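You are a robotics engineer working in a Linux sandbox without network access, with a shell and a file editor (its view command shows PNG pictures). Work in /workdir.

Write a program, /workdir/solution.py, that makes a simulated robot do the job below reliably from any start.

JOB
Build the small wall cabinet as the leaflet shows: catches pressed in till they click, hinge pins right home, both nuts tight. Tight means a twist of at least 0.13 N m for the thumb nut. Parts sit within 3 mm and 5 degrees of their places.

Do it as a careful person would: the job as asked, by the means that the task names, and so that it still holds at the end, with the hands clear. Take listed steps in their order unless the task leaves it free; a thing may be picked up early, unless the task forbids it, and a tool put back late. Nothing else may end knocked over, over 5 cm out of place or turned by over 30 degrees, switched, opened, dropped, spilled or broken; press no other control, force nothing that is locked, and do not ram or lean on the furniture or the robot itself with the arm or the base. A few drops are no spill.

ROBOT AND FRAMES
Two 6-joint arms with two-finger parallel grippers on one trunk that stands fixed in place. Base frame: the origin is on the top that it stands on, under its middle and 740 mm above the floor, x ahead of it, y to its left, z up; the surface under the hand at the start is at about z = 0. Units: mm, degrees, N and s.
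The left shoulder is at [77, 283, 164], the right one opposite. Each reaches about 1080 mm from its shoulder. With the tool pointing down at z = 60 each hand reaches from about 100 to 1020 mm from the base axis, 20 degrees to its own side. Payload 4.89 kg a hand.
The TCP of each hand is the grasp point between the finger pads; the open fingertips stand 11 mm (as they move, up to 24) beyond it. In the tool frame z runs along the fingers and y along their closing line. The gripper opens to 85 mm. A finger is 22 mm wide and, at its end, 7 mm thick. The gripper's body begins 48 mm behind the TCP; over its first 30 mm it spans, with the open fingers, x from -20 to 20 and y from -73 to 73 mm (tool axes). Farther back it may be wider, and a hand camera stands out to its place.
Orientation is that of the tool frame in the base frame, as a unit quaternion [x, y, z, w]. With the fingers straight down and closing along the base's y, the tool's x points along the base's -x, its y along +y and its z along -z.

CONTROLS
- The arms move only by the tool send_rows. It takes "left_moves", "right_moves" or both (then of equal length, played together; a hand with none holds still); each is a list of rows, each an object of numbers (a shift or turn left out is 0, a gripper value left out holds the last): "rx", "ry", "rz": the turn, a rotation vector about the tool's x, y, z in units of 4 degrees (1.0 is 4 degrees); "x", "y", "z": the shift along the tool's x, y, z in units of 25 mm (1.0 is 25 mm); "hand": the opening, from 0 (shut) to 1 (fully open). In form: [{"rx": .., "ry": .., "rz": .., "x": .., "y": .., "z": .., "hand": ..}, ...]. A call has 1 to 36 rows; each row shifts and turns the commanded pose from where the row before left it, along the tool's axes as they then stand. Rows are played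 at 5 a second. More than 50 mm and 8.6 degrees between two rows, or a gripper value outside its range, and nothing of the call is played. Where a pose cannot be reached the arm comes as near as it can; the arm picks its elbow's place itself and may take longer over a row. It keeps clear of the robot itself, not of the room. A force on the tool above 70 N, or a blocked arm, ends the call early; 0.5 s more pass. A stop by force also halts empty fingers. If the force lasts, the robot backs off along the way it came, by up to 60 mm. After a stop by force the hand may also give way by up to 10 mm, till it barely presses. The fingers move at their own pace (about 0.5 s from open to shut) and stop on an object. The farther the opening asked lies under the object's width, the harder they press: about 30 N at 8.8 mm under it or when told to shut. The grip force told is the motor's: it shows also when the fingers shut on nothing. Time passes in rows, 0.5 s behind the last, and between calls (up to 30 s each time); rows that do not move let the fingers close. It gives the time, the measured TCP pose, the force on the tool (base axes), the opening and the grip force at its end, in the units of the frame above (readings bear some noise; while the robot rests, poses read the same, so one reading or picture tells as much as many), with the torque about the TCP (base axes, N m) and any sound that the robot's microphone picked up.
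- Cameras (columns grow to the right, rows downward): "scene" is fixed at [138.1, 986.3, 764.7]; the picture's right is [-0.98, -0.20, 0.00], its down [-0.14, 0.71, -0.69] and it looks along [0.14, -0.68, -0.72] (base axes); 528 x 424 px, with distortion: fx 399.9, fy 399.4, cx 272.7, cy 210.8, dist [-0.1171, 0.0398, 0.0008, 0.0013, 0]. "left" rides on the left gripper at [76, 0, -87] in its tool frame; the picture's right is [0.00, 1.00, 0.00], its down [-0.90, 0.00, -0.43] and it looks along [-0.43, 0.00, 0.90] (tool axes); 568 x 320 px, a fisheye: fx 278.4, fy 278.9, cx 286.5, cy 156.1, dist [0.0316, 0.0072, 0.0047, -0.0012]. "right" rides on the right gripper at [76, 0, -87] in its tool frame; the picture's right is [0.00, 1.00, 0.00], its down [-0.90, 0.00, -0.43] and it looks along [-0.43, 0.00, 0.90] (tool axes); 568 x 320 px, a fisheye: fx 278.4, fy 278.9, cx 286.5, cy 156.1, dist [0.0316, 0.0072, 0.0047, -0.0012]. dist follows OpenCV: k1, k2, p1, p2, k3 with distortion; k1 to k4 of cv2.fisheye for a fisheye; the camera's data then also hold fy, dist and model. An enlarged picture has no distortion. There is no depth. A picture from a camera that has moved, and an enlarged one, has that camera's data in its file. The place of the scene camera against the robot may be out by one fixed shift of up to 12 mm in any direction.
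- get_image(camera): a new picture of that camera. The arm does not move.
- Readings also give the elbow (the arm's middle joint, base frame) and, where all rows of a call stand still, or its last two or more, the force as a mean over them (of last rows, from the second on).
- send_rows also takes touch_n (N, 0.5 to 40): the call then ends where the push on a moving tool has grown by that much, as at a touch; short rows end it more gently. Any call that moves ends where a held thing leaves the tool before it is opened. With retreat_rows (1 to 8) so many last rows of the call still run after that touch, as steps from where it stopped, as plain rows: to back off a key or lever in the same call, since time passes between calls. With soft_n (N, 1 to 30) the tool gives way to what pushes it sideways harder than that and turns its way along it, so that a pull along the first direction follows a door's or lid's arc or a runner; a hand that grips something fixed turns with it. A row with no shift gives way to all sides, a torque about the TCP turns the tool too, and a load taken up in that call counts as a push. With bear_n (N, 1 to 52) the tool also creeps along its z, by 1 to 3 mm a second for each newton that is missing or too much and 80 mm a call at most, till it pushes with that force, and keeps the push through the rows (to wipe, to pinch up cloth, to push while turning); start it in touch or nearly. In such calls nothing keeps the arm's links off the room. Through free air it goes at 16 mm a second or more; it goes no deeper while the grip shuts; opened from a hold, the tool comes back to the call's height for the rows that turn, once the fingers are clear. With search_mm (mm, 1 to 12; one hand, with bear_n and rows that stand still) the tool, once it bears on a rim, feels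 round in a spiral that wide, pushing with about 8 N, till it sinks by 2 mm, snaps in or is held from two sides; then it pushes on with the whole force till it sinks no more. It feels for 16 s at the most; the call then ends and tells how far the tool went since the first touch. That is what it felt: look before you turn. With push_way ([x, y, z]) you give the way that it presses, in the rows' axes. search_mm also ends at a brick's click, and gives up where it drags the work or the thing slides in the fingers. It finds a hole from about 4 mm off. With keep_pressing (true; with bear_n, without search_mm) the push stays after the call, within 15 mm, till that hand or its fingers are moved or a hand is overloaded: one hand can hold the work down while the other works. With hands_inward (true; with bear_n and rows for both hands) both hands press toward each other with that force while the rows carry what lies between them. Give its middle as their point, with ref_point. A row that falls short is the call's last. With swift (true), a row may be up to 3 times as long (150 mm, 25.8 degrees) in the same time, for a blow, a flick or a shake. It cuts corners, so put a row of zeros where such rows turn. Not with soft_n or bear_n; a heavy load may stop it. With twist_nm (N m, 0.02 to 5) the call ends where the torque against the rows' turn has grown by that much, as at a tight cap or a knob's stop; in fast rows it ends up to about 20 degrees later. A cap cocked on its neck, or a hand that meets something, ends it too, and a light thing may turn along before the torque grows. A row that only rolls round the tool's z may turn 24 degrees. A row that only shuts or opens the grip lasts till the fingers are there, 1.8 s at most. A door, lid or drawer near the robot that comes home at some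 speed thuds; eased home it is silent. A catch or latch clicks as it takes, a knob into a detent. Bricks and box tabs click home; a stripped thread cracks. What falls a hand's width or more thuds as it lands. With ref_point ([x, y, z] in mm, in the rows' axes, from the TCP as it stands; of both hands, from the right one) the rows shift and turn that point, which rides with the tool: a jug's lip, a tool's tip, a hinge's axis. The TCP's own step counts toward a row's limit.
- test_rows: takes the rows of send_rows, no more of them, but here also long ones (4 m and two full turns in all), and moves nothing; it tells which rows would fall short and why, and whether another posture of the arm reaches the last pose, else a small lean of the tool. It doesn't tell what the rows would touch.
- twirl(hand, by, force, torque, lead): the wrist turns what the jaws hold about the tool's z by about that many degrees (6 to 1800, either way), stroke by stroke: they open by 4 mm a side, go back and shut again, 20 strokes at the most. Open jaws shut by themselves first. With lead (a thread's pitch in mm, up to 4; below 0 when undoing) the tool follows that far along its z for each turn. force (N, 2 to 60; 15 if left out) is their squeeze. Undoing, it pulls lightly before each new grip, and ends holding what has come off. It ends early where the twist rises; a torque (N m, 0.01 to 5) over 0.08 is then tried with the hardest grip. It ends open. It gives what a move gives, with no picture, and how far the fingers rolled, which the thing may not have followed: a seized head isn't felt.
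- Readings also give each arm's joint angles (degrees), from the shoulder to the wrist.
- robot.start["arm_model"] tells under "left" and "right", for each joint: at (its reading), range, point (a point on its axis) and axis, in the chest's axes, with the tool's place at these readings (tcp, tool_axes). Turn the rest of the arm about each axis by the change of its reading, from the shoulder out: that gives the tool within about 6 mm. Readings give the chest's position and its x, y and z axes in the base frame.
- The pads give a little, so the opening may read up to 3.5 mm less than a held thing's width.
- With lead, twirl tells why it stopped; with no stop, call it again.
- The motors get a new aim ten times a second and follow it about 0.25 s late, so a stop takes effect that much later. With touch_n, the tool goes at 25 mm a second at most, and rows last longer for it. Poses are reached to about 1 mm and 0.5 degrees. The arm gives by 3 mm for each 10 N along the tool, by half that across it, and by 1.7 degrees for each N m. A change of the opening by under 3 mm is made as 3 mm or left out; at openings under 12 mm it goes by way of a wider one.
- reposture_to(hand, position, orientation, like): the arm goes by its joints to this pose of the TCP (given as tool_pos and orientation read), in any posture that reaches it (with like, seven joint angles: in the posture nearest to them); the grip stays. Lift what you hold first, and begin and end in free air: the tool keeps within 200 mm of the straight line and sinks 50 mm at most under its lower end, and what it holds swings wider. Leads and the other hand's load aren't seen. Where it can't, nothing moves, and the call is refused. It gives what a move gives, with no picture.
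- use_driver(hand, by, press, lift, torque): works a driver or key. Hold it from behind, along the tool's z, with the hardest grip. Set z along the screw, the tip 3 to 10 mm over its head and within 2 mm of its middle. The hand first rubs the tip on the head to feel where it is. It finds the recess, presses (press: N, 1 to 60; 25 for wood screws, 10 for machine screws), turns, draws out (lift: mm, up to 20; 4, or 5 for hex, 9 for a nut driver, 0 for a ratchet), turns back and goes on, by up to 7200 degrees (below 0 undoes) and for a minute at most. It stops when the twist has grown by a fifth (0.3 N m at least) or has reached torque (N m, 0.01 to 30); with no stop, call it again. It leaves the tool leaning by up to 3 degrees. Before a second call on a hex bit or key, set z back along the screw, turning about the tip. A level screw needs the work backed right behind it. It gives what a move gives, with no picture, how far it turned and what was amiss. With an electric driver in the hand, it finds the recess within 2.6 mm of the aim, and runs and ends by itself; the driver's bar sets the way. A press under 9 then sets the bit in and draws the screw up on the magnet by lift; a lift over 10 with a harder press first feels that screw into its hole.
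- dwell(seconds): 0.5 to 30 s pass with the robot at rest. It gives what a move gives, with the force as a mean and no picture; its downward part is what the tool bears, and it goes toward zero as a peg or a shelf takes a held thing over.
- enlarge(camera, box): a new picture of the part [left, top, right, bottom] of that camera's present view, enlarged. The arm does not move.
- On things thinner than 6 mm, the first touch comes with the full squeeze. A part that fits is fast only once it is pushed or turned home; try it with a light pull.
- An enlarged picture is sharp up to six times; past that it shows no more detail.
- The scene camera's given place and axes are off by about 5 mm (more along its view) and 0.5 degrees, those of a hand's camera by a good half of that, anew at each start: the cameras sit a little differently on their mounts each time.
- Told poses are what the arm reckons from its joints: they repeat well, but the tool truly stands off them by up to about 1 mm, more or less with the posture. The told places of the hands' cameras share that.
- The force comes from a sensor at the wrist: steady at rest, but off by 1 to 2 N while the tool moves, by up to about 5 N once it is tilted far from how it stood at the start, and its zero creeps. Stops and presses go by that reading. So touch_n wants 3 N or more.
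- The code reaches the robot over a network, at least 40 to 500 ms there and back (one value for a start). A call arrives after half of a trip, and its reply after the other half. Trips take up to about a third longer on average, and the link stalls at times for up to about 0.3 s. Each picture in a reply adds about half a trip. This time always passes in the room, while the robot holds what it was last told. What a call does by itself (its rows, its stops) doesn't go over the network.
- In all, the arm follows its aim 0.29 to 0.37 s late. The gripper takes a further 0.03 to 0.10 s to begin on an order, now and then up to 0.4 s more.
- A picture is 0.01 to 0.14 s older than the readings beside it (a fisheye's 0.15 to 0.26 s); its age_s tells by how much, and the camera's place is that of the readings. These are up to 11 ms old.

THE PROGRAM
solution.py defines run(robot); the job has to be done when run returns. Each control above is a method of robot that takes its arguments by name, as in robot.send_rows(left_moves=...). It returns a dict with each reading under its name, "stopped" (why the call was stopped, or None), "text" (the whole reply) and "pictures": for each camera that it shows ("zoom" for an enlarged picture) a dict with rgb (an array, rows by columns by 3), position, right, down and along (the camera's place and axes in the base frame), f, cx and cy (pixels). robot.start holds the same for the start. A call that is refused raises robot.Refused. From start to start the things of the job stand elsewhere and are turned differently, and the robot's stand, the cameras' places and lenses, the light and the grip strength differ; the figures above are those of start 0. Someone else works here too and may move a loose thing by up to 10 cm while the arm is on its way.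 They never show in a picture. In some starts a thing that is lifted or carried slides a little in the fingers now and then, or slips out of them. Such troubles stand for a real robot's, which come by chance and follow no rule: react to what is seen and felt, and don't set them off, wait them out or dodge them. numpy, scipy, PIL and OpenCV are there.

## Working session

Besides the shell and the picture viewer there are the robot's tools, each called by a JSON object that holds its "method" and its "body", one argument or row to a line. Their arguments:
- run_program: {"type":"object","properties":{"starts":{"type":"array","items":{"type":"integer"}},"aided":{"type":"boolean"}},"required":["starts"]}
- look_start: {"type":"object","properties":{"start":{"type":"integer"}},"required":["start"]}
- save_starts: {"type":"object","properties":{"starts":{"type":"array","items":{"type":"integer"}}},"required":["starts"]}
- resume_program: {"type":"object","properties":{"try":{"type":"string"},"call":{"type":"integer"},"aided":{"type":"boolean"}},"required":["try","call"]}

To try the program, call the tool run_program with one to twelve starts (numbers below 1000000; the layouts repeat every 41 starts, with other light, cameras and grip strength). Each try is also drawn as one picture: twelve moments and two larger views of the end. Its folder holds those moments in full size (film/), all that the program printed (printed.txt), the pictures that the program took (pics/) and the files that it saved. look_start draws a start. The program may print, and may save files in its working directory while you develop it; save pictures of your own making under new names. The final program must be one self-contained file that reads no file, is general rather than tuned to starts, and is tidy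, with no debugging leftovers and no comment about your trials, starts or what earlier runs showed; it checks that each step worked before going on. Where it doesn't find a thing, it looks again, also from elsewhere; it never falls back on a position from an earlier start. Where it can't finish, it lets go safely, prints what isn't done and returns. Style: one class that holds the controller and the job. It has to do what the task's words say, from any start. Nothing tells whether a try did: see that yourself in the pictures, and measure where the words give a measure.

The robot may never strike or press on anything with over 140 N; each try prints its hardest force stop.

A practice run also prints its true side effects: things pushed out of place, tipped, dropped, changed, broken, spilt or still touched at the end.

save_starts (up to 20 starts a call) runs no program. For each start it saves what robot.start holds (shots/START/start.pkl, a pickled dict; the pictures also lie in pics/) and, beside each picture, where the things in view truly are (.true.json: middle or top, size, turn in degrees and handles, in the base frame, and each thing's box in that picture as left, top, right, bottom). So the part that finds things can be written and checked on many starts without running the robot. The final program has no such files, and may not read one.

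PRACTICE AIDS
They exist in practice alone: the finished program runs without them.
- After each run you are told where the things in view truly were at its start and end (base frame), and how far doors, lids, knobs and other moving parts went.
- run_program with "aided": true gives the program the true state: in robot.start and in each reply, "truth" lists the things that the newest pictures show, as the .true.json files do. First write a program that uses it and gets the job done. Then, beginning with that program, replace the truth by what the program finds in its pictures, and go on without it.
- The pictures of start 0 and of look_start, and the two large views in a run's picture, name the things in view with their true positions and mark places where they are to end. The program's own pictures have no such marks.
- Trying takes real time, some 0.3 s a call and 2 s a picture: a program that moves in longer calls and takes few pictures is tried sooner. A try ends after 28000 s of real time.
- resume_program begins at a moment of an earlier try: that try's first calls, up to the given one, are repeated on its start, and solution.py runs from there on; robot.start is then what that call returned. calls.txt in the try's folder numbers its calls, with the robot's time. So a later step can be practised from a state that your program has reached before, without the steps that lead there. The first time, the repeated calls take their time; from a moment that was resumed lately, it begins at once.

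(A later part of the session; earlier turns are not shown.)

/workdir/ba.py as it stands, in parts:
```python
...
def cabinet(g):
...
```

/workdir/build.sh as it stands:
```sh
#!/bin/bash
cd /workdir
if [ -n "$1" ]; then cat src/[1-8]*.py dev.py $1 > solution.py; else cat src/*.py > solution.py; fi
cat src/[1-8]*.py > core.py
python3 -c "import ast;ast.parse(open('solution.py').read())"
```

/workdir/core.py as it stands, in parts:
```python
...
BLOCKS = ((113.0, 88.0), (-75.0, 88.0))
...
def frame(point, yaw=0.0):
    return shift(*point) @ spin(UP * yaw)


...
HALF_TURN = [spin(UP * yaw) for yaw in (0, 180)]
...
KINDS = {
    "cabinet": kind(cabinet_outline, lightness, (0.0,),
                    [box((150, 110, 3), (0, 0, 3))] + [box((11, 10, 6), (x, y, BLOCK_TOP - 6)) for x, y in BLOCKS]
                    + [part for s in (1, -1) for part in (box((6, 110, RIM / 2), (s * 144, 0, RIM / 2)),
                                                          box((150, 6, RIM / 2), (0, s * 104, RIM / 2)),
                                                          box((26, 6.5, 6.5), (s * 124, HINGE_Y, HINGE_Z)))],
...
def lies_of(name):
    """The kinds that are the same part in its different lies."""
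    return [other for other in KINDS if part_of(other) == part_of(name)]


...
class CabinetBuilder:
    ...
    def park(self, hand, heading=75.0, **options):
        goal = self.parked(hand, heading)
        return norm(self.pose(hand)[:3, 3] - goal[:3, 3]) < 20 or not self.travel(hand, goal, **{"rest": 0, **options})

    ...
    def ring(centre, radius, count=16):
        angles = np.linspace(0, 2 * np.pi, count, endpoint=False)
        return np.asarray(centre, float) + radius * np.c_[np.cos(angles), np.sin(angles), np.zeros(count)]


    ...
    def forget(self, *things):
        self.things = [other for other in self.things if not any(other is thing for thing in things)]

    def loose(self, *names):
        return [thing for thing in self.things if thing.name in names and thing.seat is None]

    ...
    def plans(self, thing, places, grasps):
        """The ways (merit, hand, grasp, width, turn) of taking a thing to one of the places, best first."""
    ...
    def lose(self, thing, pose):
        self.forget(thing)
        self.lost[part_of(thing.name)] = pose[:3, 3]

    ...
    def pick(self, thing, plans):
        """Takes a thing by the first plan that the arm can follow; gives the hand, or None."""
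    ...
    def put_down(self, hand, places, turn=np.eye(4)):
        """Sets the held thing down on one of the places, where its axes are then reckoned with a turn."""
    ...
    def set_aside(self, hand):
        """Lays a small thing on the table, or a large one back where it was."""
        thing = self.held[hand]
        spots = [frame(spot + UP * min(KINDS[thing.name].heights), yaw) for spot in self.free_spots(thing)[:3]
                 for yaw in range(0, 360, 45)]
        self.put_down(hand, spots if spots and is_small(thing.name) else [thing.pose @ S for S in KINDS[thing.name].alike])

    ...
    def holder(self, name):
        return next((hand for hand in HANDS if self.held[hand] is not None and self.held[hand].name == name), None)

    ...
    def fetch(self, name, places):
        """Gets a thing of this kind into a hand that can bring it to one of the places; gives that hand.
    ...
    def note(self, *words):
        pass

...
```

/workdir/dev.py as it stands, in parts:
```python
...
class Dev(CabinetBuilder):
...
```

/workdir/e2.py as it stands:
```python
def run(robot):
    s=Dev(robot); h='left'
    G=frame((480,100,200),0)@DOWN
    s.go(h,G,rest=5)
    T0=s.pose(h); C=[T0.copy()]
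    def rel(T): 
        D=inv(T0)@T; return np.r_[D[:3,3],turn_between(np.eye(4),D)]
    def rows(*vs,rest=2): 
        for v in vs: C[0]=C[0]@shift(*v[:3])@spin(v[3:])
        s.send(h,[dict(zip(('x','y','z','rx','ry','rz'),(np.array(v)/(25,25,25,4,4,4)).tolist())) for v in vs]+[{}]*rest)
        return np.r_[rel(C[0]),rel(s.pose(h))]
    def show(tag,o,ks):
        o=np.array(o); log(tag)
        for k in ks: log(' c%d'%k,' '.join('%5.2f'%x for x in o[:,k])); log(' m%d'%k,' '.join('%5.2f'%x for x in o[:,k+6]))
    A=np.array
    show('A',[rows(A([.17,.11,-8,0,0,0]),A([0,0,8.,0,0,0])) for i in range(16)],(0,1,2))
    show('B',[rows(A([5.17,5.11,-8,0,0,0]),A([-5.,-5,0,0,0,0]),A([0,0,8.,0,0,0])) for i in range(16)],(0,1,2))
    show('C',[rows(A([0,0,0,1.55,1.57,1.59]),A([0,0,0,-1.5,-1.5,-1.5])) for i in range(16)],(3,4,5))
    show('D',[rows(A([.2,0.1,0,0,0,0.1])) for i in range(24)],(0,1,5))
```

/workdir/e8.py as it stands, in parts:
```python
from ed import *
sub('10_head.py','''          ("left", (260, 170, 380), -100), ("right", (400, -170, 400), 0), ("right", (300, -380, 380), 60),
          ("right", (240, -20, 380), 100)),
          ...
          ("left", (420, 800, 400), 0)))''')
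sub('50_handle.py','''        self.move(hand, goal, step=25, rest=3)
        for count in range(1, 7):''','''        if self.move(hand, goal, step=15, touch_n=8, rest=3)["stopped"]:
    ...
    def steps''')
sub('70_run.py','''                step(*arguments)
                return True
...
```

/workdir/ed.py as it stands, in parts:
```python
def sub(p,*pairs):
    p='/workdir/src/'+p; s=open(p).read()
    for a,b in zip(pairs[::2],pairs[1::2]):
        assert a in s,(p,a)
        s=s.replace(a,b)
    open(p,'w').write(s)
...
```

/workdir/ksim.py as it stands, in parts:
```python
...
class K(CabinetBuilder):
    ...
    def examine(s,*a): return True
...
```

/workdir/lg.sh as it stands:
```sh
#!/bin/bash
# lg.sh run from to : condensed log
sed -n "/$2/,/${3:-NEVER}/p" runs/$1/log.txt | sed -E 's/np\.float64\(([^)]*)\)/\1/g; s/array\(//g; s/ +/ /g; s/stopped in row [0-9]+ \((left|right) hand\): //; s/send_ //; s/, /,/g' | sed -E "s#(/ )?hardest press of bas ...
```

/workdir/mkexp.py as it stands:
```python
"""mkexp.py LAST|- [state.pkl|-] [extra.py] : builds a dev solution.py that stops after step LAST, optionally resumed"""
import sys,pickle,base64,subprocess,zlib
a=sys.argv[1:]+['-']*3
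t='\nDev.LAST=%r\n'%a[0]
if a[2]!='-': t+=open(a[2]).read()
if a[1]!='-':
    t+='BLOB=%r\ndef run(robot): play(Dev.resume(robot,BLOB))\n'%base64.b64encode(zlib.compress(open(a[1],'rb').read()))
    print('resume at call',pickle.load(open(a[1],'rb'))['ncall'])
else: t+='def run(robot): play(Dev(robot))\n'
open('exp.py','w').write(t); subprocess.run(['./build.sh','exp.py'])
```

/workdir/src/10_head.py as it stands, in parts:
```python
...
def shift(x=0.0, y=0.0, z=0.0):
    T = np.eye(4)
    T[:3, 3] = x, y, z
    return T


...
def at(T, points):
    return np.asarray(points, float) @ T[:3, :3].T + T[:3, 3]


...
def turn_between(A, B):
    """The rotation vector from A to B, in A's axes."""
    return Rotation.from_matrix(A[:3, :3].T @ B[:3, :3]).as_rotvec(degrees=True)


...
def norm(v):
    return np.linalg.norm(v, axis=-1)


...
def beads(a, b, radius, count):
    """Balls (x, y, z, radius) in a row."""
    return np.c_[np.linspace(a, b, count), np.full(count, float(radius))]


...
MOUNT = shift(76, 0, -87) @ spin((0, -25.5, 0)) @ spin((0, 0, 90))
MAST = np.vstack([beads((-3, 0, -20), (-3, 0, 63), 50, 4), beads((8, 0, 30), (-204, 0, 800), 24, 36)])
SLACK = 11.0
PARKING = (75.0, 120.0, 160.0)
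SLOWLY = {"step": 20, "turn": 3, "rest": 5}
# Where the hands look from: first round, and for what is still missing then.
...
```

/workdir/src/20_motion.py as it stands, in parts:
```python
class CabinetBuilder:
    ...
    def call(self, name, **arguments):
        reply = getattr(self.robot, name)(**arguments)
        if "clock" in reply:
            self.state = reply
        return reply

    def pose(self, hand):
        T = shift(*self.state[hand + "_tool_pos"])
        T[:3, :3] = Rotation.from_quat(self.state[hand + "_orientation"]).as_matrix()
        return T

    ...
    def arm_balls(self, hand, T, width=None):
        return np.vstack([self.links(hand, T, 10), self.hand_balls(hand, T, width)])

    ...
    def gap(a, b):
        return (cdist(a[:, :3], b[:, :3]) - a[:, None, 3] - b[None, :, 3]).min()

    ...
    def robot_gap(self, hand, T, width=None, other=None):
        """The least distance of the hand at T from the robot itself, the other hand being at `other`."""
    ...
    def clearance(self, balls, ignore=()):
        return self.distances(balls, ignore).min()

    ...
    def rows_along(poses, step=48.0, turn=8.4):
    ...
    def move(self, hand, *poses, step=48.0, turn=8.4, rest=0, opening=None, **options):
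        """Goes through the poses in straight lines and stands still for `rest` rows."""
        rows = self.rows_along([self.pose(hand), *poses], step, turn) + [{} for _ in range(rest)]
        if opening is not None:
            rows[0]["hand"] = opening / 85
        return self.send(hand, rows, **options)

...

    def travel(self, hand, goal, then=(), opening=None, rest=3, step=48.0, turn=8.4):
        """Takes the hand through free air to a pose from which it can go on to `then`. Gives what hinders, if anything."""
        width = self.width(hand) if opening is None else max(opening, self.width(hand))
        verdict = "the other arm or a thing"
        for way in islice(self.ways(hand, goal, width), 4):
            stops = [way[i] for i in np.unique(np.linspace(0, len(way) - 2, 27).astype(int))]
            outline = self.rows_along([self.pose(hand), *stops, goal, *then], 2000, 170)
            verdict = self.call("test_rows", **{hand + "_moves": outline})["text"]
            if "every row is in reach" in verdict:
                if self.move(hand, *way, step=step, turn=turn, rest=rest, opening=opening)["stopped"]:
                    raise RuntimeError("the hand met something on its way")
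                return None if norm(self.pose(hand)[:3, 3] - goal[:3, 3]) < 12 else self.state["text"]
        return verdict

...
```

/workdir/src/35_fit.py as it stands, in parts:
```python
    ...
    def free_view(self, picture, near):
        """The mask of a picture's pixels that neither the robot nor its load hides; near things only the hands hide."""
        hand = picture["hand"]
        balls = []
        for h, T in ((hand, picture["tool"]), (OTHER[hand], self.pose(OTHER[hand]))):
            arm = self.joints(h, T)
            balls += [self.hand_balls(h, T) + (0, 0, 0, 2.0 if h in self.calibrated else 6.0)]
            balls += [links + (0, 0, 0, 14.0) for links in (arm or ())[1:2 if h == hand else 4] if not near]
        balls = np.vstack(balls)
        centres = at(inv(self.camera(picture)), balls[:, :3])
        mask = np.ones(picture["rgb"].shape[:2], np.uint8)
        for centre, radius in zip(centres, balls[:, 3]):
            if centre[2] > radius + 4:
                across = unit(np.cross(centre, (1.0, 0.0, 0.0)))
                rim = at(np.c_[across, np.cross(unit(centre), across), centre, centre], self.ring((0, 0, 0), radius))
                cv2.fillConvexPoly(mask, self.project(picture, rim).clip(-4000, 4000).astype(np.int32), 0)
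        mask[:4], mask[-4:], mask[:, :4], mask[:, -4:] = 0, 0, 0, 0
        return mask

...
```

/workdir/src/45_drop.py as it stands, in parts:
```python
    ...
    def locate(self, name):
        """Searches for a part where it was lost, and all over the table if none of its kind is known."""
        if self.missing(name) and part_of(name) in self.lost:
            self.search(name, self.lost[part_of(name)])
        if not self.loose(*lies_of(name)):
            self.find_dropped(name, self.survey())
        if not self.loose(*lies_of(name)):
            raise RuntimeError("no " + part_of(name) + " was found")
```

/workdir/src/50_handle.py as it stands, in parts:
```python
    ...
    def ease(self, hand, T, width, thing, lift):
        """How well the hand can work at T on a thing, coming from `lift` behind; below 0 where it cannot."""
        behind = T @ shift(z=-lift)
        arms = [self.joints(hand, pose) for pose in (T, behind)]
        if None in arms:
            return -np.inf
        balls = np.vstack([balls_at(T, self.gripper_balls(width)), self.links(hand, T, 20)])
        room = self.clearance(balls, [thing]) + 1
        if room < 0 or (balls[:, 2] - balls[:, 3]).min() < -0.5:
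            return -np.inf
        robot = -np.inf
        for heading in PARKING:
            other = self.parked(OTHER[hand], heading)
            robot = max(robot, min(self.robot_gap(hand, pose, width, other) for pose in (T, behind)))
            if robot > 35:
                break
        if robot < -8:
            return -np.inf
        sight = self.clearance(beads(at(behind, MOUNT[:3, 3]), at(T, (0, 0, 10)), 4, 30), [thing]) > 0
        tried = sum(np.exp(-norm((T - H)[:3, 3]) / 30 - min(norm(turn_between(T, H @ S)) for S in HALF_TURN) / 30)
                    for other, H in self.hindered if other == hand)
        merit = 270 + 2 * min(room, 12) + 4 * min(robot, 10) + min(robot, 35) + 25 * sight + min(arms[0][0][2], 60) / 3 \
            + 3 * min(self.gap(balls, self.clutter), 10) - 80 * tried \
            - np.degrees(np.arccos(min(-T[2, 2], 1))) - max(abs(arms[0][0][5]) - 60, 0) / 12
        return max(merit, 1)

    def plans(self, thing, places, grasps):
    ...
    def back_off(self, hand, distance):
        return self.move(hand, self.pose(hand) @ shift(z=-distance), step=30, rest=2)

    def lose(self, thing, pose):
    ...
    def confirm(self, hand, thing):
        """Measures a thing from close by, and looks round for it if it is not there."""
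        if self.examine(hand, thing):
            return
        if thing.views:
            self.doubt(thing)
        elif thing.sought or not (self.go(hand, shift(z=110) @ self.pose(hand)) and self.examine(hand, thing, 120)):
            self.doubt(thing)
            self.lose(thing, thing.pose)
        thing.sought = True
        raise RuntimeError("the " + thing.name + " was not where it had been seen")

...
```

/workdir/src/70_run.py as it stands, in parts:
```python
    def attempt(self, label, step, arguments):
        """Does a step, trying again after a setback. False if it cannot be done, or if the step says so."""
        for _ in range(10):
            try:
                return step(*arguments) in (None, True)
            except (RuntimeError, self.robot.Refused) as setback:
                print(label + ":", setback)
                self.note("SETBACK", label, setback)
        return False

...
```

```bash
cd /workdir && cat > e.py <<'E'
from ed import *
sub('10_head.py','''SLACK = 11.0
''','''LEDGE = np.vstack([beads((0, y, 100), (63, y, 100), 10, 7) for y in (-16, 0, 16)])
SLACK = 11.0
''')
sub('20_motion.py','''    def travel(self, hand, goal, then=()''','''    def verdict(self, hand, poses):
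        """What the robot says of a way through these poses."""
        return self.call("test_rows", **{hand + "_moves": self.rows_along([self.pose(hand), *poses], 2000, 170)})["text"]

    def travel(self, hand, goal, then=()''',
'''            outline = self.rows_along([self.pose(hand), *stops, goal, *then], 2000, 170)
            verdict = self.call("test_rows", **{hand + "_moves": outline})["text"]
''','''            verdict = self.verdict(hand, [*stops, goal, *then])
''')
sub('35_fit.py','''        balls = []
        for h, T in''','''        balls = [LEDGE]
        for h, T in''')
sub('50_handle.py','''        sight = self.clearance(beads(at(behind, MOUNT[:3, 3]), at(T, (0, 0, 10)), 4, 30), [thing]) > 0
        tried = sum(np.exp(-norm((T - H)[:3, 3]) / 30 - min(norm(turn_between(T, H @ S)) for S in HALF_TURN) / 30)
                    for other, H in self.hindered if other == hand)
        merit = 270 + 2 * min(room, 12) + 4 * min(robot, 10) + min(robot, 35) + 25 * sight + min(arms[0][0][2], 60) / 3 \\
            + 3 * min(self.gap(balls, self.clutter), 10) - 80 * tried \\
            - np.degrees(np.arccos(min(-T[2, 2], 1))) - max(abs(arms[0][0][5]) - 60, 0) / 12
        return max(merit, 1)
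''','''        sight = beads(at(behind, MOUNT[:3, 3]), at(T, (0, 0, 10)), 4, 30)
        tried = sum(np.exp(-norm((T - H)[:3, 3]) / 30 - norm(turn_between(T, H @ S)) / 30) * weight
                    for other, H in self.hindered if other == hand for S, weight in zip(HALF_TURN, (1, 0.4)))
        merit = (295 + 2 * min(room, 12) + 4 * min(robot, 10) + min(robot, 35) + min(arms[0][0][2], 60) / 3
                 - 25 * (self.clearance(sight, [thing]) < 0) - 130 * (self.gap(sight, LEDGE) < 8)
                 + 3 * min(self.gap(balls, self.clutter), self.gap(balls, LEDGE), 10) - 80 * tried
                 - np.degrees(np.arccos(min(-T[2, 2], 1))) - max(abs(arms[0][0][5]) - 60, 0) / 12)
        return max(merit, 1)
''',
'''        return self.move(hand, self.pose(hand) @ shift(z=-distance), step=30, rest=2)
''','''        """Draws the tool back. Where the robot's own body bars that, it steps aside first."""
        if "would meet" not in self.move(hand, self.pose(hand) @ shift(z=-distance), step=30, rest=2)["text"]:
            return
        T = self.pose(hand)
        ways = [[shift(*aside * share) @ T for share in (0.33, 0.66, 1)] + [shift(*aside) @ T @ shift(z=-distance)]
                for radius in (12, 30) for aside in self.ring((0, 0, 0), radius, 8)]
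        for way in sorted(ways, key=lambda way: -sum(self.robot_gap(hand, P) for P in way[1:])):
            if all(self.clearance(self.arm_balls(hand, P)) > 1 for P in way) and IN_REACH in self.verdict(hand, way):
                self.move(hand, *way, step=15, rest=2)
                return
''',
'''        if self.examine(hand, thing):
            return
''','''        if self.examine(hand, thing):
            return
        self.hindered.append((hand, self.pose(hand) @ shift(z=100)))
''')
sub('20_motion.py','''if "every row is in reach" in verdict:''','''if IN_REACH in verdict:''')
sub('10_head.py','''SLOWLY = {''','''IN_REACH = "every row is in reach"
SLOWLY = {''')
sub('45_drop.py','''        if not self.loose(*lies_of(name)):
            raise RuntimeError("no "''','''        if not self.loose(*lies_of(name)):
            self.mistaken = []
            raise RuntimeError("no "''')
sub('70_run.py','range(10)','range(16)')
E
PYTHONPATH=. python3 e.py && ./build.sh && grep -n "back_off" src/*.py | grep -v "^.*:\s*self.back_off\|def back_off"; cat ksim.py | head -80; cat x_small.py x_plan.py | head -60
```

```text
"""kinematic stand-in: checks only the planning (reach, ways, relays) on the seen layouts"""
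from off import *
import time, io, contextlib
L=pickle.load(open('layouts.pkl','rb'))
class Rb:
    start=R.start
    class Refused(Exception): pass
class K(CabinetBuilder):
    def __init__(s,n):
        super().__init__(Rb); s.state=dict(s.state,stopped=None,text=''); s.out=[]; s.tests=0; s.bad=0; s.rows=0; s.n=n
        rng=np.random.default_rng(n); T=L[n]
        for t in T:
            k=t['name'].split()[-1]; c=np.array(t['centre']); y=t['yaw']
            if k=='cabinet': s.cabinet=s.add(k,frame((*c[:2],0),y)@shift(0,6.75,0))
            elif k=='door': s.add(k,frame((*c[:2],30),y)@shift(0,6.75,0))
            elif k in('shelf','divider','bar'): s.add(k,frame(c,y))
            elif k=='rail': s.add(k,frame(c,y+90))
            elif k in('nut','spacer'): s.add(k,frame((*c[:2],{'nut':8.5,'spacer':10}[k]+10*(c[2]>14))))
            elif k=='catch': s.add('lying catch',frame(c,y+180)) if c[2]<9 else s.add('standing catch',frame((*c[:2],12.5)))
            elif k=='leaflet': s.add(k,frame((c[0]-81,c[1],0)))
        P=[np.array(t['centre']) for t in T if t['name'].endswith('pin')] or [np.array([190.,y+s.cabinet.pose[1,3],24]) for y in (170,-152)]
        for a,b in (P,P[::-1]): s.add('pin',frame(a,np.degrees(np.arctan2(*(b-a)[1::-1]))))
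        if not s.loose('leaflet'): s.add('leaflet',frame((max(at(s.cabinet.pose,corners('cabinet'))[:,0].max()+20,540),s.cabinet.pose[1,3]+20,0)))
        s.add_fixtures([]); s.wall=max(700,s.loose('leaflet')[0].pose[0,3]+185)
        for k in('nut','spacer'):
            while s.missing(k):
                p=np.r_[rng.uniform((70,0),(330,450)),KINDS[k].heights[0]]
                if s.clearance(np.array([[*p,10]]))>15 and norm(p[:2]-(60,420))>100 and norm(p[:2])>120: s.add(k,frame(p))
        pts=np.array([(x,y,0.) for x in range(130,560,25) for y in range(-400,420,25)])
        s.bare_places=np.array([p for p in pts if s.clearance(np.array([[p[0],p[1],25,0]]))>30 and min(norm(p[:2]-(60,420)),norm(p[:2]-(60,-420)))>130])
        s.calibrated={'left','right'}
        for h,p,y in (('left',(260,400,380),-60),('right',(400,-170,300),0)): s.put(h,frame(p,y)@DOWN)
    def put(s,h,T): s.state[h+'_tool_pos']=T[:3,3].copy(); s.state[h+'_orientation']=Rotation.from_matrix(T[:3,:3]).as_quat()
    def judge(s,h,T,w):
        a=s.joints(h,T)
        if a is None: return 'joint'
        keep=s.held; s.held={k:None for k in HANDS}; bias=s.BIAS+5*np.sin(T[0,3]/17+T[1,3]/23+7*T[0,0]+5*T[2,1])
        g=s.robot_gap(h,T,w); g0=s.robot_gap(h,T,w,shift(5000)) if g<bias else g; s.held=keep
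        if g0<bias: return "the robot's body"
        if g<bias: return 'the other arm'
    BIAS=float(os.environ.get('BIAS',1))
    def call(s,name,**k):
        s.state=dict(s.state,stopped=None,text='heard: snap')
        if name=='twirl': s.state['text']=s.state['stopped']='the twist at the wrist rose to the torque asked for'
        if name not in('send_rows','test_rows'): return s.state
        h='left' if 'left_moves' in k else 'right'; T=s.pose(h); w=s.width(h); s.tests+=name=='test_rows'
        for r in k[h+'_moves']:
            T1=T@shift(*[25*r.get(a,0) for a in 'xyz'])@spin([4*r.get('r'+a,0) for a in 'xyz'])
            if 'hand' in r: w=r['hand']*85 or s.want
            if r and (name=='test_rows' or len(k[h+'_moves'])<8):
                why=s.judge(h,T1,w)
                if why:
                    if name=='test_rows': s.bad+=1; return dict(text='fall short '+why)
                    s.out.append('SHORT(%s)'%why); s.state['text']='out of reach'; break
            T=T1
        if name=='test_rows': return dict(text='every row is in reach')
        s.rows+=len(k[h+'_moves']); s.put(h,T); s.state[h+'_gripper_width']=w; return s.state
    def take(s,hand,thing,grasp,width,turn): s.want=width; return super().take(hand,thing,grasp,width,turn)
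    def lower(s,hand,goal,*a,**k): return super().lower(hand,goal,beyond=0)
    want=12.
    def settle(s,hand,goal,*a,**k): s.move(hand,goal)
    def true_up(s,*a): pass
    def slot_offsets(s): return []
    def sway(s,*a): pass
    def examine(s,*a): return True
    def shoot(s,*a): return None
    def find_cabinet(s,*a): return True
    def measure_held(s,*a): return True
    def fit(s,v,p,*a,**k): return p,1.
    def scan(s,pic,sh,o,p,*a): return [(1.,p)]
    def sight_hinge(s,*a): return True
    def start_thread(s,h,g,f): s.move(h,g); return True
    def measure_door(s,hand): return s.pose(hand)@s.held[hand].in_hand
    def survey(s): raise RuntimeError('survey')
    def note(s,*w):
        if w[0]=='pick': s.out.append(''.join(x[0] for x in w[1].split())[:2].ljust(1)+w[1][1]*(' ' not in w[1])+w[2][0].upper()+(str(w[5]) if w[5] else ''))
        if w[0]=='SETBACK': s.out.append('!'+w[1]+':'+str(w[2])[:28]+'!')
        if w[0]=='pull': s.out.append('pull%d'%w[1][0])
MAST0=beads((-10,0,20),(-200,0,800),45,30)
if __name__=='__main__':
class Small(Dev):
    def steps(s):
        yield 'small', s.small, ()
    def small(s):
        h='left'; s.move(h,frame((430,250,200),90)@DOWN,rest=3)
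        for d in (0.1,0.3,0.6,1.2,-0.1,-0.3,-0.6,-1.2):
            out=[]
            for i in range(6):
                a=s.pose(h); s.slide(h,np.array([0,d,0]),rest=2); out.append(((s.pose(h)-a)[:3,3]-(0,d,0)).round(1).tolist())
            s.note(d,*out)
        out=[]
        for w in (20,30,20,10):
            a=s.pose(h); s.grip(h,w); out.append((s.pose(h)-a)[:3,3].round(1).tolist())
        s.note('grip',*out); out=[]
        for i in range(4):
            a=s.pose(h); s.send(h,[{}]*3); out.append((s.pose(h)-a)[:3,3].round(1).tolist())
        s.note('still',*out)
PLAN={0:('early',{'catch 1':[1],'shelf 1':[4],'divider':[3],'rail 2':[3]}),
3:('early',{'catch 2':[3],'shelf 2':[5],'rail 1':[6]}),
7:('early',{'catch 1':[12],'shelf 1':[2],'divider':[5],'rail 3':[2]}),
12:('early',{'catch 2':[0],'divider':[7],'rail 1':[1],'rail 3':[12]}),
17:('early',{'catch 1':[5],'shelf 2':[3],'divider':[2],'rail 2':[5]}),
20:('early',{'catch 2':[2],'shelf 1':[7],'rail 1':[4]}),
5:('late',{'spacer 1':[2],'nut 1':[1]}),
14:('late',{'spacer 2':[0],'pull bar':[3],'nut 2':[3]}),
2:('late',{'door':[1],'hinge pin 2':[2],'nut 1':[4]}),
11:('late',{'hinge pin 1':[1],'spacer 1':[4],'nut 2':[0]}),
29:('late',{'spacer 2':[12],'pull bar':[1],'nut 1':[2]}),
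15:('late',{'hinge pin 2':[4],'spacer 1':[1],'nut 1':[12]})}
```

```bash
cd /workdir && cat > x_ledge.py <<'E'
def steps(s):
    yield "looking over the table", s.prepare, ()
    pos=lambda t:t.pose[:2,3]
    seats=lambda:[frame((240,-20,8.5),y) for y in range(0,360,45)]+[frame((230,60,8.5),y) for y in range(0,360,45)]
    def near_base():
        nuts=sorted(s.loose('nut'),key=lambda t:norm(pos(t)-(60,420)))
        s.note('nuts',[pos(t).round() for t in nuts])
        if norm(pos(nuts[0])-(60,420))<150:
            s.forget(nuts[1]); hand=s.fetch('nut',[s.cabinet.pose@frame((48,90,140),y) for y in range(0,360,45)]); s.set_aside(hand); s.things.append(nuts[1])
    yield 'near base', near_base, ()
    def catches():
        c=sorted(s.loose('lying catch'),key=lambda t:norm(pos(t)))
        return bool(c) and norm(pos(c[0]))<100
    if catches():
        for i, block in enumerate(BLOCKS, 1): yield f"catch {i}", s.set_catch, (block,)
        return
    def hide(name,xy):
        z=min(KINDS[name].heights); places=[frame((*xy,z),y) for y in range(0,360,15)]
        t=s.loose(name)[0]; sort=KINDS[name]
        hand=s.holder(name) or s.pick(t,s.plans(t,places,sort.grasps+list(sort.makeshift)))
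        if not hand: raise RuntimeError('no plan to hide')
        t=s.held[hand]; s.put_down(hand,places); s.lose(t,shift(30,50)@t.pose); s.park(hand)
    def again(name):
        hand=s.fetch(name,[s.cabinet.pose@frame((48,90,140),y) for y in range(0,360,45)]); s.set_aside(hand)
    for name,xy in (('nut',(63,13)),('spacer',(56,-38))):
        yield 'hide '+name, hide, (name,xy)
        yield 'again '+name, again, (name,)
Dev.steps=steps; Dev.GO_ON=True
E
python3 mkexp.py - - x_ledge.py
```

```text
(no output)
```

{"method": "run_program", "body": {
  "starts": [354,356,357,309],
  "aided": true
}}

```text
start 354: the program ran to its end; ended at 594 s after 1303 calls; force stops 0; side effects: none; picture: runs/036_start354/film.png
truly, at the start (base frame, mm): small cabinet middle [390.0, 77.0, 46.0], turned -98.0 degrees; slotted shelf middle [415.0, -168.0, 42.0], turned -5.0 degrees; slotted shelf middle [412.0, -203.0, 42.0], turned -5.0 degrees; long divider middle [418.0, -133.0, 35.0], turned -5.0 degrees; guard rail middle [408.0, -238.0, 22.0], turned -95.0 degrees; guard rail middle [405.0, -273.0, 22.0], turned -95.0 degrees; guard rail middle [402.0, -308.0, 22.0], turned -95.0 degrees; small cabinet door middle [403.0, 449.0, 51.0], turned -161.0 degrees; hinge pin middle [215.0, 233.0, 24.0], turned 15.0 degrees; spacer middle [156.0, 324.0, 10.0], turned 73.0 degrees; hinge pin middle [215.0, -89.0, 24.0], turned 165.0 degrees; spacer middle [198.0, -153.0, 10.0], turned -23.0 degrees; pull bar middle [399.0, -342.0, 22.0], turned -5.0 degrees; magnet catch middle [124.0, 39.0, 7.0], turned -34.0 degrees; thumb nut middle [111.0, 90.0, 9.0], turned -59.0 degrees; magnet catch middle [215.0, 54.0, 12.0], turned -90.0 degrees
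truly, at the end (base frame, mm): small cabinet middle [390.0, 77.0, 46.0], turned -98.0 degrees; slotted shelf middle [415.0, -168.0, 42.0], turned -5.0 degrees; slotted shelf middle [412.0, -203.0, 42.0], turned -5.0 degrees; long divider middle [418.0, -133.0, 35.0], turned -5.0 degrees; guard rail middle [408.0, -238.0, 22.0], turned -95.0 degrees; guard rail middle [405.0, -273.0, 22.0], turned -95.0 degrees; guard rail middle [402.0, -308.0, 22.0], turned -95.0 degrees; small cabinet door middle [403.0, 449.0, 51.0], turned -161.0 degrees; hinge pin middle [215.0, 233.0, 24.0], turned 15.0 degrees; spacer middle [156.0, 324.0, 10.0], turned 73.0 degrees; hinge pin middle [215.0, -89.0, 24.0], turned 165.0 degrees; spacer middle [129.0, -125.0, 10.0], turned 35.0 degrees; pull bar middle [399.0, -342.0, 22.0], turned -5.0 degrees; magnet catch middle [124.0, 39.0, 7.0], turned -34.0 degrees; thumb nut middle [111.0, 90.0, 9.0], turned -59.0 degrees; magnet catch middle [215.0, 54.0, 12.0], turned -90.0 degrees
hide nut: no way to put the nut down*16; SKIPPED hide nut; hide spacer: no way to put the spacer down*16; SKIPPED hide spacer; The cabinet is built.

start 356: the program ran to its end; ended at 247 s after 238 calls; force stops 0; side effects: none; picture: runs/036_start356/film.png
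truly, at the start (base frame, mm): small cabinet middle [417.0, 191.0, 46.0], turned -94.0 degrees; slotted shelf middle [419.0, -143.0, 42.0], turned 5.0 degrees; slotted shelf middle [422.0, -178.0, 42.0], turned 5.0 degrees; long divider middle [416.0, -108.0, 35.0], turned 5.0 degrees; guard rail middle [424.0, -214.0, 22.0], turned -85.0 degrees; guard rail middle [427.0, -248.0, 22.0], turned -85.0 degrees; guard rail middle [430.0, -283.0, 22.0], turned -85.0 degrees; small cabinet door middle [396.0, 560.0, 51.0], turned 157.0 degrees; hinge pin middle [238.0, 320.0, 24.0], turned 18.0 degrees; spacer middle [167.0, 252.0, 10.0], turned 107.0 degrees; hinge pin middle [252.0, -1.0, 24.0], turned 167.0 degrees; spacer middle [255.0, -68.0, 10.0], turned 37.0 degrees; pull bar middle [433.0, -318.0, 22.0], turned 5.0 degrees; magnet catch middle [172.0, 189.0, 7.0], turned -86.0 degrees; magnet catch middle [128.0, 198.0, 7.0], turned 15.0 degrees; thumb nut middle [108.0, 145.0, 9.0], turned -101.0 degrees
truly, at the end (base frame, mm): small cabinet middle [417.0, 191.0, 46.0], turned -94.0 degrees; slotted shelf middle [419.0, -143.0, 42.0], turned 5.0 degrees; slotted shelf middle [422.0, -178.0, 42.0], turned 5.0 degrees; long divider middle [416.0, -108.0, 35.0], turned 5.0 degrees; guard rail middle [424.0, -214.0, 22.0], turned -85.0 degrees; guard rail middle [427.0, -248.0, 22.0], turned -85.0 degrees; guard rail middle [430.0, -283.0, 22.0], turned -85.0 degrees; small cabinet door middle [396.0, 560.0, 51.0], turned 157.0 degrees; hinge pin middle [238.0, 320.0, 24.0], turned 18.0 degrees; spacer middle [167.0, 252.0, 10.0], turned 107.0 degrees; hinge pin middle [252.0, -1.0, 24.0], turned 167.0 degrees; spacer middle [255.0, -68.0, 10.0], turned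 37.0 degrees; pull bar middle [433.0, -318.0, 22.0], turned 5.0 degrees; magnet catch middle [172.0, 189.0, 7.0], turned -86.0 degrees; thumb nut middle [157.0, 385.0, 9.0], turned 117.0 degrees; magnet catch middle [128.0, 198.0, 7.0], turned 15.0 degrees
near base: no hand can bring the nut; CRASH near base

start 357: the program ran to its end; ended at 569 s after 221 calls; force stops 0; side effects: none; picture: runs/036_start357/film.png
truly, at the start (base frame, mm): small cabinet middle [355.0, 0.0, 46.0], turned 1.0 degrees; slotted shelf middle [326.0, -200.0, 42.0], turned 3.0 degrees; slotted shelf middle [328.0, -235.0, 42.0], turned 3.0 degrees; long divider middle [324.0, -165.0, 35.0], turned 3.0 degrees; guard rail middle [330.0, -270.0, 22.0], turned -87.0 degrees; guard rail middle [331.0, -305.0, 22.0], turned -87.0 degrees; guard rail middle [333.0, -340.0, 22.0], turned -87.0 degrees; small cabinet door middle [446.0, 449.0, 51.0], turned 169.0 degrees; hinge pin middle [165.0, -88.0, 24.0], turned 165.0 degrees; spacer middle [195.0, -213.0, 10.0], turned 100.0 degrees; pull bar middle [335.0, -375.0, 22.0], turned 3.0 degrees; thumb nut middle [374.0, 209.0, 9.0], turned 70.0 degrees; thumb nut middle [113.0, -157.0, 9.0], turned -62.0 degrees; leaflet middle [631.0, 38.0, 133.0], turned -89.0 degrees; red jam jar middle [382.0, -613.0, 40.0], turned -90.0 degrees; red jam jar middle [382.0, -521.0, 40.0], turned -90.0 degrees
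truly, at the end (base frame, mm): small cabinet middle [355.0, 0.0, 46.0], turned 1.0 degrees; slotted shelf middle [326.0, -200.0, 42.0], turned 3.0 degrees; slotted shelf middle [328.0, -235.0, 42.0], turned 3.0 degrees; long divider middle [324.0, -165.0, 35.0], turned 3.0 degrees; guard rail middle [330.0, -270.0, 22.0], turned -87.0 degrees; guard rail middle [331.0, -305.0, 22.0], turned -87.0 degrees; guard rail middle [333.0, -340.0, 22.0], turned -87.0 degrees; small cabinet door middle [446.0, 449.0, 51.0], turned 169.0 degrees; hinge pin middle [165.0, 233.0, 24.0], turned 15.0 degrees; hinge pin middle [165.0, -88.0, 24.0], turned 165.0 degrees; spacer middle [195.0, -213.0, 10.0], turned 100.0 degrees; pull bar middle [335.0, -375.0, 22.0], turned 3.0 degrees; thumb nut middle [374.0, 209.0, 9.0], turned 70.0 degrees; magnet catch middle [278.0, 93.0, 73.0], turned 45.0 degrees; thumb nut middle [113.0, -157.0, 9.0], turned -62.0 degrees; red jam jar middle [290.0, -705.0, 40.0], turned -90.0 degrees
catch 2: the lying catch has to be taken in another way*2; The cabinet is built.

start 309: the program ran to its end; ended at 1078 s after 1207 calls; force stops 0; side effects: none; picture: runs/036_start309/film.png
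truly, at the start (base frame, mm): small cabinet middle [397.0, 164.0, 46.0], turned -78.0 degrees; slotted shelf middle [338.0, -109.0, 42.0], turned 3.0 degrees; slotted shelf middle [340.0, -144.0, 42.0], turned 3.0 degrees; long divider middle [336.0, -74.0, 35.0], turned 3.0 degrees; guard rail middle [342.0, -179.0, 22.0], turned -87.0 degrees; guard rail middle [344.0, -214.0, 22.0], turned -87.0 degrees; guard rail middle [346.0, -249.0, 22.0], turned -87.0 degrees; small cabinet door middle [492.0, 546.0, 51.0], turned -172.0 degrees; hinge pin middle [204.0, 365.0, 24.0], turned 17.0 degrees; hinge pin middle [215.0, 44.0, 24.0], turned 167.0 degrees; spacer middle [146.0, 86.0, 10.0], turned -98.0 degrees; pull bar middle [348.0, -284.0, 22.0], turned 3.0 degrees; magnet catch middle [88.0, 240.0, 7.0], turned 143.0 degrees; thumb nut middle [190.0, 293.0, 19.0], turned -23.0 degrees; magnet catch middle [148.0, 228.0, 7.0], turned 84.0 degrees; thumb nut middle [142.0, 30.0, 9.0], turned 176.0 degrees
truly, at the end (base frame, mm): small cabinet middle [397.0, 164.0, 46.0], turned -78.0 degrees; slotted shelf middle [338.0, -109.0, 42.0], turned 3.0 degrees; slotted shelf middle [340.0, -144.0, 42.0], turned 3.0 degrees; long divider middle [336.0, -74.0, 35.0], turned 3.0 degrees; guard rail middle [342.0, -179.0, 22.0], turned -87.0 degrees; guard rail middle [344.0, -214.0, 22.0], turned -87.0 degrees; guard rail middle [346.0, -249.0, 22.0], turned -87.0 degrees; small cabinet door middle [492.0, 546.0, 51.0], turned -172.0 degrees; hinge pin middle [204.0, 365.0, 24.0], turned 10.0 degrees; spacer middle [130.0, -199.0, 10.0], turned -100.0 degrees; hinge pin middle [215.0, 44.0, 24.0], turned 174.0 degrees; spacer middle [130.0, 100.0, 10.0], turned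 -128.0 degrees; pull bar middle [348.0, -284.0, 22.0], turned 3.0 degrees; magnet catch middle [88.0, 240.0, 7.0], turned 143.0 degrees; thumb nut middle [131.0, -49.0, 9.0], turned -23.0 degrees; magnet catch middle [148.0, 228.0, 7.0], turned 84.0 degrees
hide nut: the nut was not where it had been seen; hide nut: no way to put the nut down*15; SKIPPED hide nut; again nut: the lying nut was not where it had been seen; again nut: the nut was not where it had been seen*2; again nut: no hand can bring the lying nut; hide spacer: no way to put the spacer down*16; SKIPPED hide spacer; The cabinet is built.
```

```bash
cd /workdir && W=230 ./lg.sh 036_start356 "== near base" | awk '/ test /{n++; if(n%12==1)print; next}{print}' | head -40; echo; W=200 ./lg.sh 036_start357 "== catch 2" | grep -v " test " | head -40; echo;  W=200 ./lg.sh 036_start354 "== hide nut" | head -16
```

```text
== near base at call 53,115 s,cpu 119
#53 nuts [[153.,387.]),[107.,150.])]
 #56 test right hand would fall short: row 23 (row 23: the arm would meet the robot's body; short by 34.0 mm and 0.0 degrees; no clear posture reaches the last pose from here)
 #68 test right hand would fall short: row 21 (row 21: the arm would meet the robot's body; short by 40.0 mm and 0.0 degrees; no clear posture reaches the last pose from here)
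 #83 test right hand would fall short: row 29 (row 29: the arm would meet the robot's body; short by 25.0 mm and 0.0 degrees; no clear posture reaches the last pose from here)
 #95 test right hand would fall short: row 29 (row 29: the arm would meet the robot's body; short by 38.0 mm and 0.0 degrees; no clear posture reaches the last pose from here)
 #107 test left hand would fall short: row 29 (row 29: the arm would meet the robot's body; short by 25.0 mm and 0.0 degrees; no clear posture reaches the last pose from here)
 #119 test left hand would fall short: row 29 (row 29: the arm would meet the robot's body; short by 21.0 mm and 0.0 degrees; no clear posture reaches the last pose from here)
 #131 test left hand would fall short: row 29 (row 29: the arm would meet the robot's body; short by 23.0 mm and 0.0 degrees; no clear posture reaches the last pose from here)
 #143 test left hand would fall short: row 29 (row 29: the arm would meet the robot's body; short by 31.0 mm and 0.0 degrees; no clear posture reaches the last pose from here)
 #155 test right hand would fall short: row 29 (row 29: the arm would meet the robot's body; short by 25.0 mm and 0.0 degrees; no clear posture reaches the last pose from here)
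 #167 test right hand would fall short: row 29 (row 29: the arm would meet the robot's body; short by 38.0 mm and 0.0 degrees; no clear posture reaches the last pose from here)
 #179 test right hand would fall short: row 29 (row 29: the arm would meet the robot's body; short by 41.0 mm and 0.0 degrees; no clear posture reaches the last pose from here)
 #191 test right hand would fall short: row 29 (row 29: the arm would meet the robot's body; short by 25.0 mm and 0.0 degrees; no clear posture reaches the last pose from here)
 #203 test left hand would fall short: row 29 (row 29: the arm would meet the robot's body; short by 23.0 mm and 0.0 degrees; no clear posture reaches the last pose from here)
 #215 test right hand would fall short: row 29 (row 29: the arm would meet the robot's body; short by 22.0 mm and 0.0 degrees; no clear posture reaches the last pose from here)
 #227 test right hand would fall short: row 29 (row 29: the arm would meet the robot's body; short by 26.0 mm and 0.0 degrees; no clear posture reaches the last pose from here)
#238 SETBACK near base no hand can bring the nut
#238 nuts []
Traceback (most recent call last):
 File "solution.py",line 2281,in play
 try: s.run()
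 ~~~~~^^
 File "solution.py",line 2215,in run
 if not self.attempt(label,step,arguments):
 ~~~~~~~~~~~~^^^^^^^^^^^^^^^^^^^^^^^^
 File "solution.py",line 2273,in attempt
 ok=super().attempt(label,step,arguments); s.done.append(label)
 File "solution.py",line 2196,in attempt
 return step(*arguments) in (None,True)
 ~~~~^^^^^^^^^^^^
 File "solution.py",line 2295,in near_base
 if norm(pos(nuts[0])-(60,420))<150:
 ~~~~^^^
IndexError: list index out of range

== end 141 s,cpu 226

== catch 2 at call 98,217 s,cpu 122
#102 pick lying catch left 814 lean 24 at [ 7. 0. 21.]
#103 lying catch examine [(3.1,0.75,[80.9,-9.5,6.9]),-44.3,0.0)]
#108 grip 13.9 [0.5 0.4 1.8] [-0.03 -0.14 0.68]
 #116 278s l touch_n=3.5 [286.0,253.7,26.8] F [0.2,-0.6,0.9] T [0.05,0.02,-0.04] w 13.9 | touch; 
#116 down -0.12
#120 pick lying catch left 771 lean 50 at [18. 0. 18.]
#121 lying catch examine [(3.7,0.56,[278.9,253.8,6.9]),30.1,0.0)]
#121 SETBACK catch 2 the lying catch has to be taken in another way
#126 pick lying catch right 887 lean 0 at [ 3. 0. 18.]
#127 lying catch examine [(0.6,0.63,[278.9,253.2,7. ]),29.7,0.0)]
#135 grip 13.6 [ 0.7 -0.6 0.7] [0.27 0.18 0.53]
#144 down -0.54
#151 pick lying catch left 770 lean 50 at [18. 0. 18.]
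#152 lying catch examine [(2.6,0.67,[278.9,253. ,6.9]),29.9,0.0)]
#152 SETBACK catch 2 the lying catch has to be taken in another way
#157 pick lying catch right 887 lean 0 at [ 3. 0. 18.]
#158 lying catch examine [(0.5,0.57,[278.6,252.6,7. ]),29.7,0.0)]
#163 grip 13.6 [-0.1 -0.9 1. ] [-0.73 0.28 -0.15]
#171 down -0.42
#178 pick lying catch left 770 lean 50 at [18. 0. 18.]
#179 lying catch examine [(0.4,0.62,[279.6,250.4,6.9]),30.4,0.0)]
#184 grip 13.6 [ 1.2 -0.4 0.2] [-0.12 0.15 0.34]
 #192 505s l touch_n=3.5 [267.5,186.8,28.2] F [0.6,-0.6,0.1] T [0.0,0.12,-0.09] w 13.6 | touch; 
#192 down 0.37
#199 pick standing catch right 870 lean 0 at [-3. 0. 24.]
#200 standing catch examine [(0.5,1.0,[255.6,174.3,10.6]),-134.9,0.0)]
#205 grip 13.6 [ 0.5 -0.6 0.7] [-0.19 -0.55 0.05]
#210 cabinet 0.73 0.98 [354.83 6.71 -0.98] 1.54
#211 held standing catch 0.5 [-0. 0. 2.] [0. 0.]
 #215 556s r touch_n=6 [277.6,89.8,97.2] F [-0.4,-0.6,1.9] T [0.03,-0.07,0.01] w 13.6 | heard: snap / touch; 
#215 short 1.55 [ 0.06 -0.03 -1.55]
== clearing the left hand at call 218,560 s,cpu 186
== clearing the right hand at call 219,561 s,cpu 186
== end 569 s,cpu 186

== hide nut at call 53,113 s,cpu 116
#57 pick nut left 759 lean 36 at [-8. 0. 18.]
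#58 nut examine [(2.7,0.78,[153.1,-92.8,8.6]),0.0,0.0)]
#63 grip 19.6 [0.5 0.3 0.3] [ 0.25 -0.08 0.23]
 #66 test left hand would fall short: row 11 (row 11: the arm would meet the robot's body; short by 37.0 mm and 0.0 degrees; another posture of the arm reaches the last pose)
 #67 test left hand would fall short: row 11 (row 11: the arm would meet the robot's body; short by 37.0 mm and 0.0 degrees; another posture of the arm reaches the last pose)
 #68 test left hand would fall short: row 12 (row 12: the arm would meet the robot's body; short by 37.0 mm and 0.0 degrees; another posture of the arm reaches the last pose)
 #69 test left hand would fall short: row 14 (row 14: the arm would meet the robot's body; short by 37.0 mm and 0.0 degrees; another posture of the arm reaches the last pose)
 #70 test left hand would fall short: row 13 (row 13: the arm would meet the robot's body; short by 39.0 mm and 0.0 degrees; another posture of the arm reaches the last pose)
 #71 test left hand would fall short: row 15 (row 15: the arm would meet the robot's body; short by 39.0 mm and 0.0 degrees; another posture of the arm reaches the last pose)
 #72 test left hand would fall short: row 13 (row 13: the arm would meet the robot's body; short by 38.0 mm and 0.0 degrees; another posture of the arm reaches the last pose)
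 #73 test left hand would fall short: row 14 (row 14: the arm would meet the robot's body; short by 39.0 mm and 0.0 degrees; another posture of the arm reaches the last pose)
 #74 test left hand would fall short: row 10 (row 10: the arm would meet the robot's body; short by 39.0 mm and 0.0 degrees; another posture of the arm reaches the last pose)
 #75 test left hand would fall short: row 12 (row 12: the arm would meet the robot's body; short by 40.0 mm and 0.0 degrees; another posture of the arm reaches the last pose)
 #76 test left hand would fall short: row 11 (row 11: the arm would meet the robot's body; short by 40.0 mm and 0.0 degrees; another posture of the arm reaches the last pose)
 #77 test left hand would fall short: row 10 (row 10: the arm would meet the robot's body; short by 39.0 mm and 0.0 degrees; another posture of the arm reaches the last pose)
```

```bash
cd /workdir && W=200 ./lg.sh 036_start309 "== hide nut" "== hide spacer" | grep -v " test " | uniq -f1 | head -50
```

```text
== hide nut at call 53,114 s,cpu 118
#55 pick nut right 720 lean 36 at [-8. 0. 18.]
#56 nut examine []
#59 SETBACK hide nut the nut was not where it had been seen
#64 pick nut left 735 lean 36 at [-8. 0. 18.]
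#65 nut examine [(3.6,0.78,[142.5,30.1,8.6]),0.0,0.0)]
#70 grip 20.0 [-0.4 -1. 1.2] [-0.83 -1.11 1.37]
#96 SETBACK hide nut no way to put the nut down
 #438 282s l touch_n=3.5 [155.1,-168.3,45.8] F [-0.7,-1.2,1.3] T [0.2,-0.09,0.08] w 0.0 | the held thing left the tool; the commanded pose is now the measured one
#438 LOST nut [ 155.1 -168.3 45.8]
== again nut at call 442,292 s,cpu 211
#460 dropped? lying nut 0.83 [ 106. -142. 9.] 39 lying nut 0.82 [ 105. -142. 10.] -135 lying nut 0.82 [ 105. -143. 9.] -140 lying nut 0.81 [ 106. -143. 10.] -134 lying nut 0.81 [ 106. -143. 10.] -134 
#472 dropped? lying nut 0.50 [ 277. -169. 13.] 73 nut 0.46 [ 413. -229. 22.] 0 lying nut 0.42 [ 418. -232. 14.] 84
#487 dropped? lying nut 0.46 [ 282. -230. 12.] -179 lying nut 0.43 [ 282. -171. 7.] 71
#499 dropped? lying nut 0.49 [ 282. -171. 7.] 70 lying nut 0.43 [ 416. -231. 18.] 84 lying nut 0.05 [341. 35. 31.] 96
#501 pick lying nut left 885 lean 0 at [ 0. -0. 15.]
#502 lying nut examine freely 0.33 [ 106.2 -142.4 9.7] 45 1.0
#502 SETBACK again nut the lying nut was not where it had been seen
#520 dropped? nut 0.74 [ 105. -141. 7.] 0 lying nut 0.70 [ 106. -142. 7.] 39 lying nut 0.69 [ 106. -142. 7.] 39 lying nut 0.69 [ 106. -142. 8.] 39 lying nut 0.69 [ 105. -143. 8.] -140 nut 0.66 [ 105. 
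#532 dropped? lying nut 0.19 [ 361. -163. 33.] -169 lying nut 0.15 [332. 43. 51.] 97 lying nut -0.02 [62. 43. 37.] -132
#537 pick nut left 883 lean 0 at [-0. 0. 19.]
#538 nut examine freely 0.47 [ 105.4 -140.5 8.5] 0 1.3
#544 grip 17.2 [ 0.3 0.2 -0.1] [0.03 0.09 0.1 ]
#547 nut examine freely 0.36 [ 103.4 -141. 8.5] 0 1.7
#547 SETBACK again nut the nut was not where it had been seen
#564 dropped? lying nut 0.68 [ 105. -144. 6.] -118 nut 0.61 [ 105. -144. 7.] 0 lying nut 0.60 [ 106. -145. 11.] -118 nut 0.57 [ 104. -143. 5.] 0 lying nut 0.56 [ 106. -145. 7.] -117 lying nut 0.55 [ 1
#576 dropped? lying nut 0.65 [203. 8. 4.] -86 lying nut 0.06 [333. 44. 47.] 98 lying nut 0.01 [59. 42. 42.] -167
#576 SETBACK again nut no hand can bring the lying nut
#591 dropped? nut 0.64 [ 105. -143. 6.] 0 nut 0.60 [ 104. -143. 4.] 0 nut 0.57 [ 104. -143. 4.] 0 lying nut 0.50 [ 106. -144. 9.] 61 lying nut 0.49 [ 106. -145. 10.] -118 lying nut 0.45 [ 106. -145. 1
#603 dropped? lying nut 0.14 [338. 44. 41.] 97 lying nut 0.03 [61. 44. 31.] -168
#608 pick nut left 870 lean 0 at [-0. 0. 19.]
#609 nut examine freely 0.21 [ 103.6 -142.9 8.5] 0 1.5
#609 SETBACK again nut the nut was not where it had been seen
#626 dropped? lying nut 0.53 [ 105. -144. 5.] -118 lying nut 0.53 [ 105. -143. 5.] 61 nut 0.50 [ 105. -143. 5.] 0 lying nut 0.48 [ 106. -143. 10.] 61 nut 0.47 [ 105. -143. 5.] 0 nut 0.43 [ 104. -143. 
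#638 dropped? lying nut 0.55 [ 105. -144. 6.] -118 lying nut 0.55 [ 104. -144. 5.] -118 lying nut 0.55 [ 105. -144. 7.] -118 lying nut 0.53 [ 105. -143. 5.] 61 lying nut 0.53 [ 105. -144. 5.] -118 lyi
#690 dropped? lying nut 0.50 [ 106. -143. 11.] -121 nut 0.36 [ 107. -144. 10.] 0 lying nut 0.26 [ 108. -144. 12.] -118
#695 pick nut right 870 lean 0 at [-0. 0. 19.]
#696 nut examine [(0.8,0.97,[189.3,292.5,18.5]),0.0,0.0)]
#702 grip 19.2 [-0.3 0. 0.7] [ 0.83 -0.36 0.02]
 #710 879s r touch_n=3.5 [131.0,-50.7,27.6] F [0.2,0.2,0.7] T [-0.03,0.02,0.0] w 19.2 | touch; 
#710 down 0.14
== hide spacer at call 713,883 s,cpu 490
```

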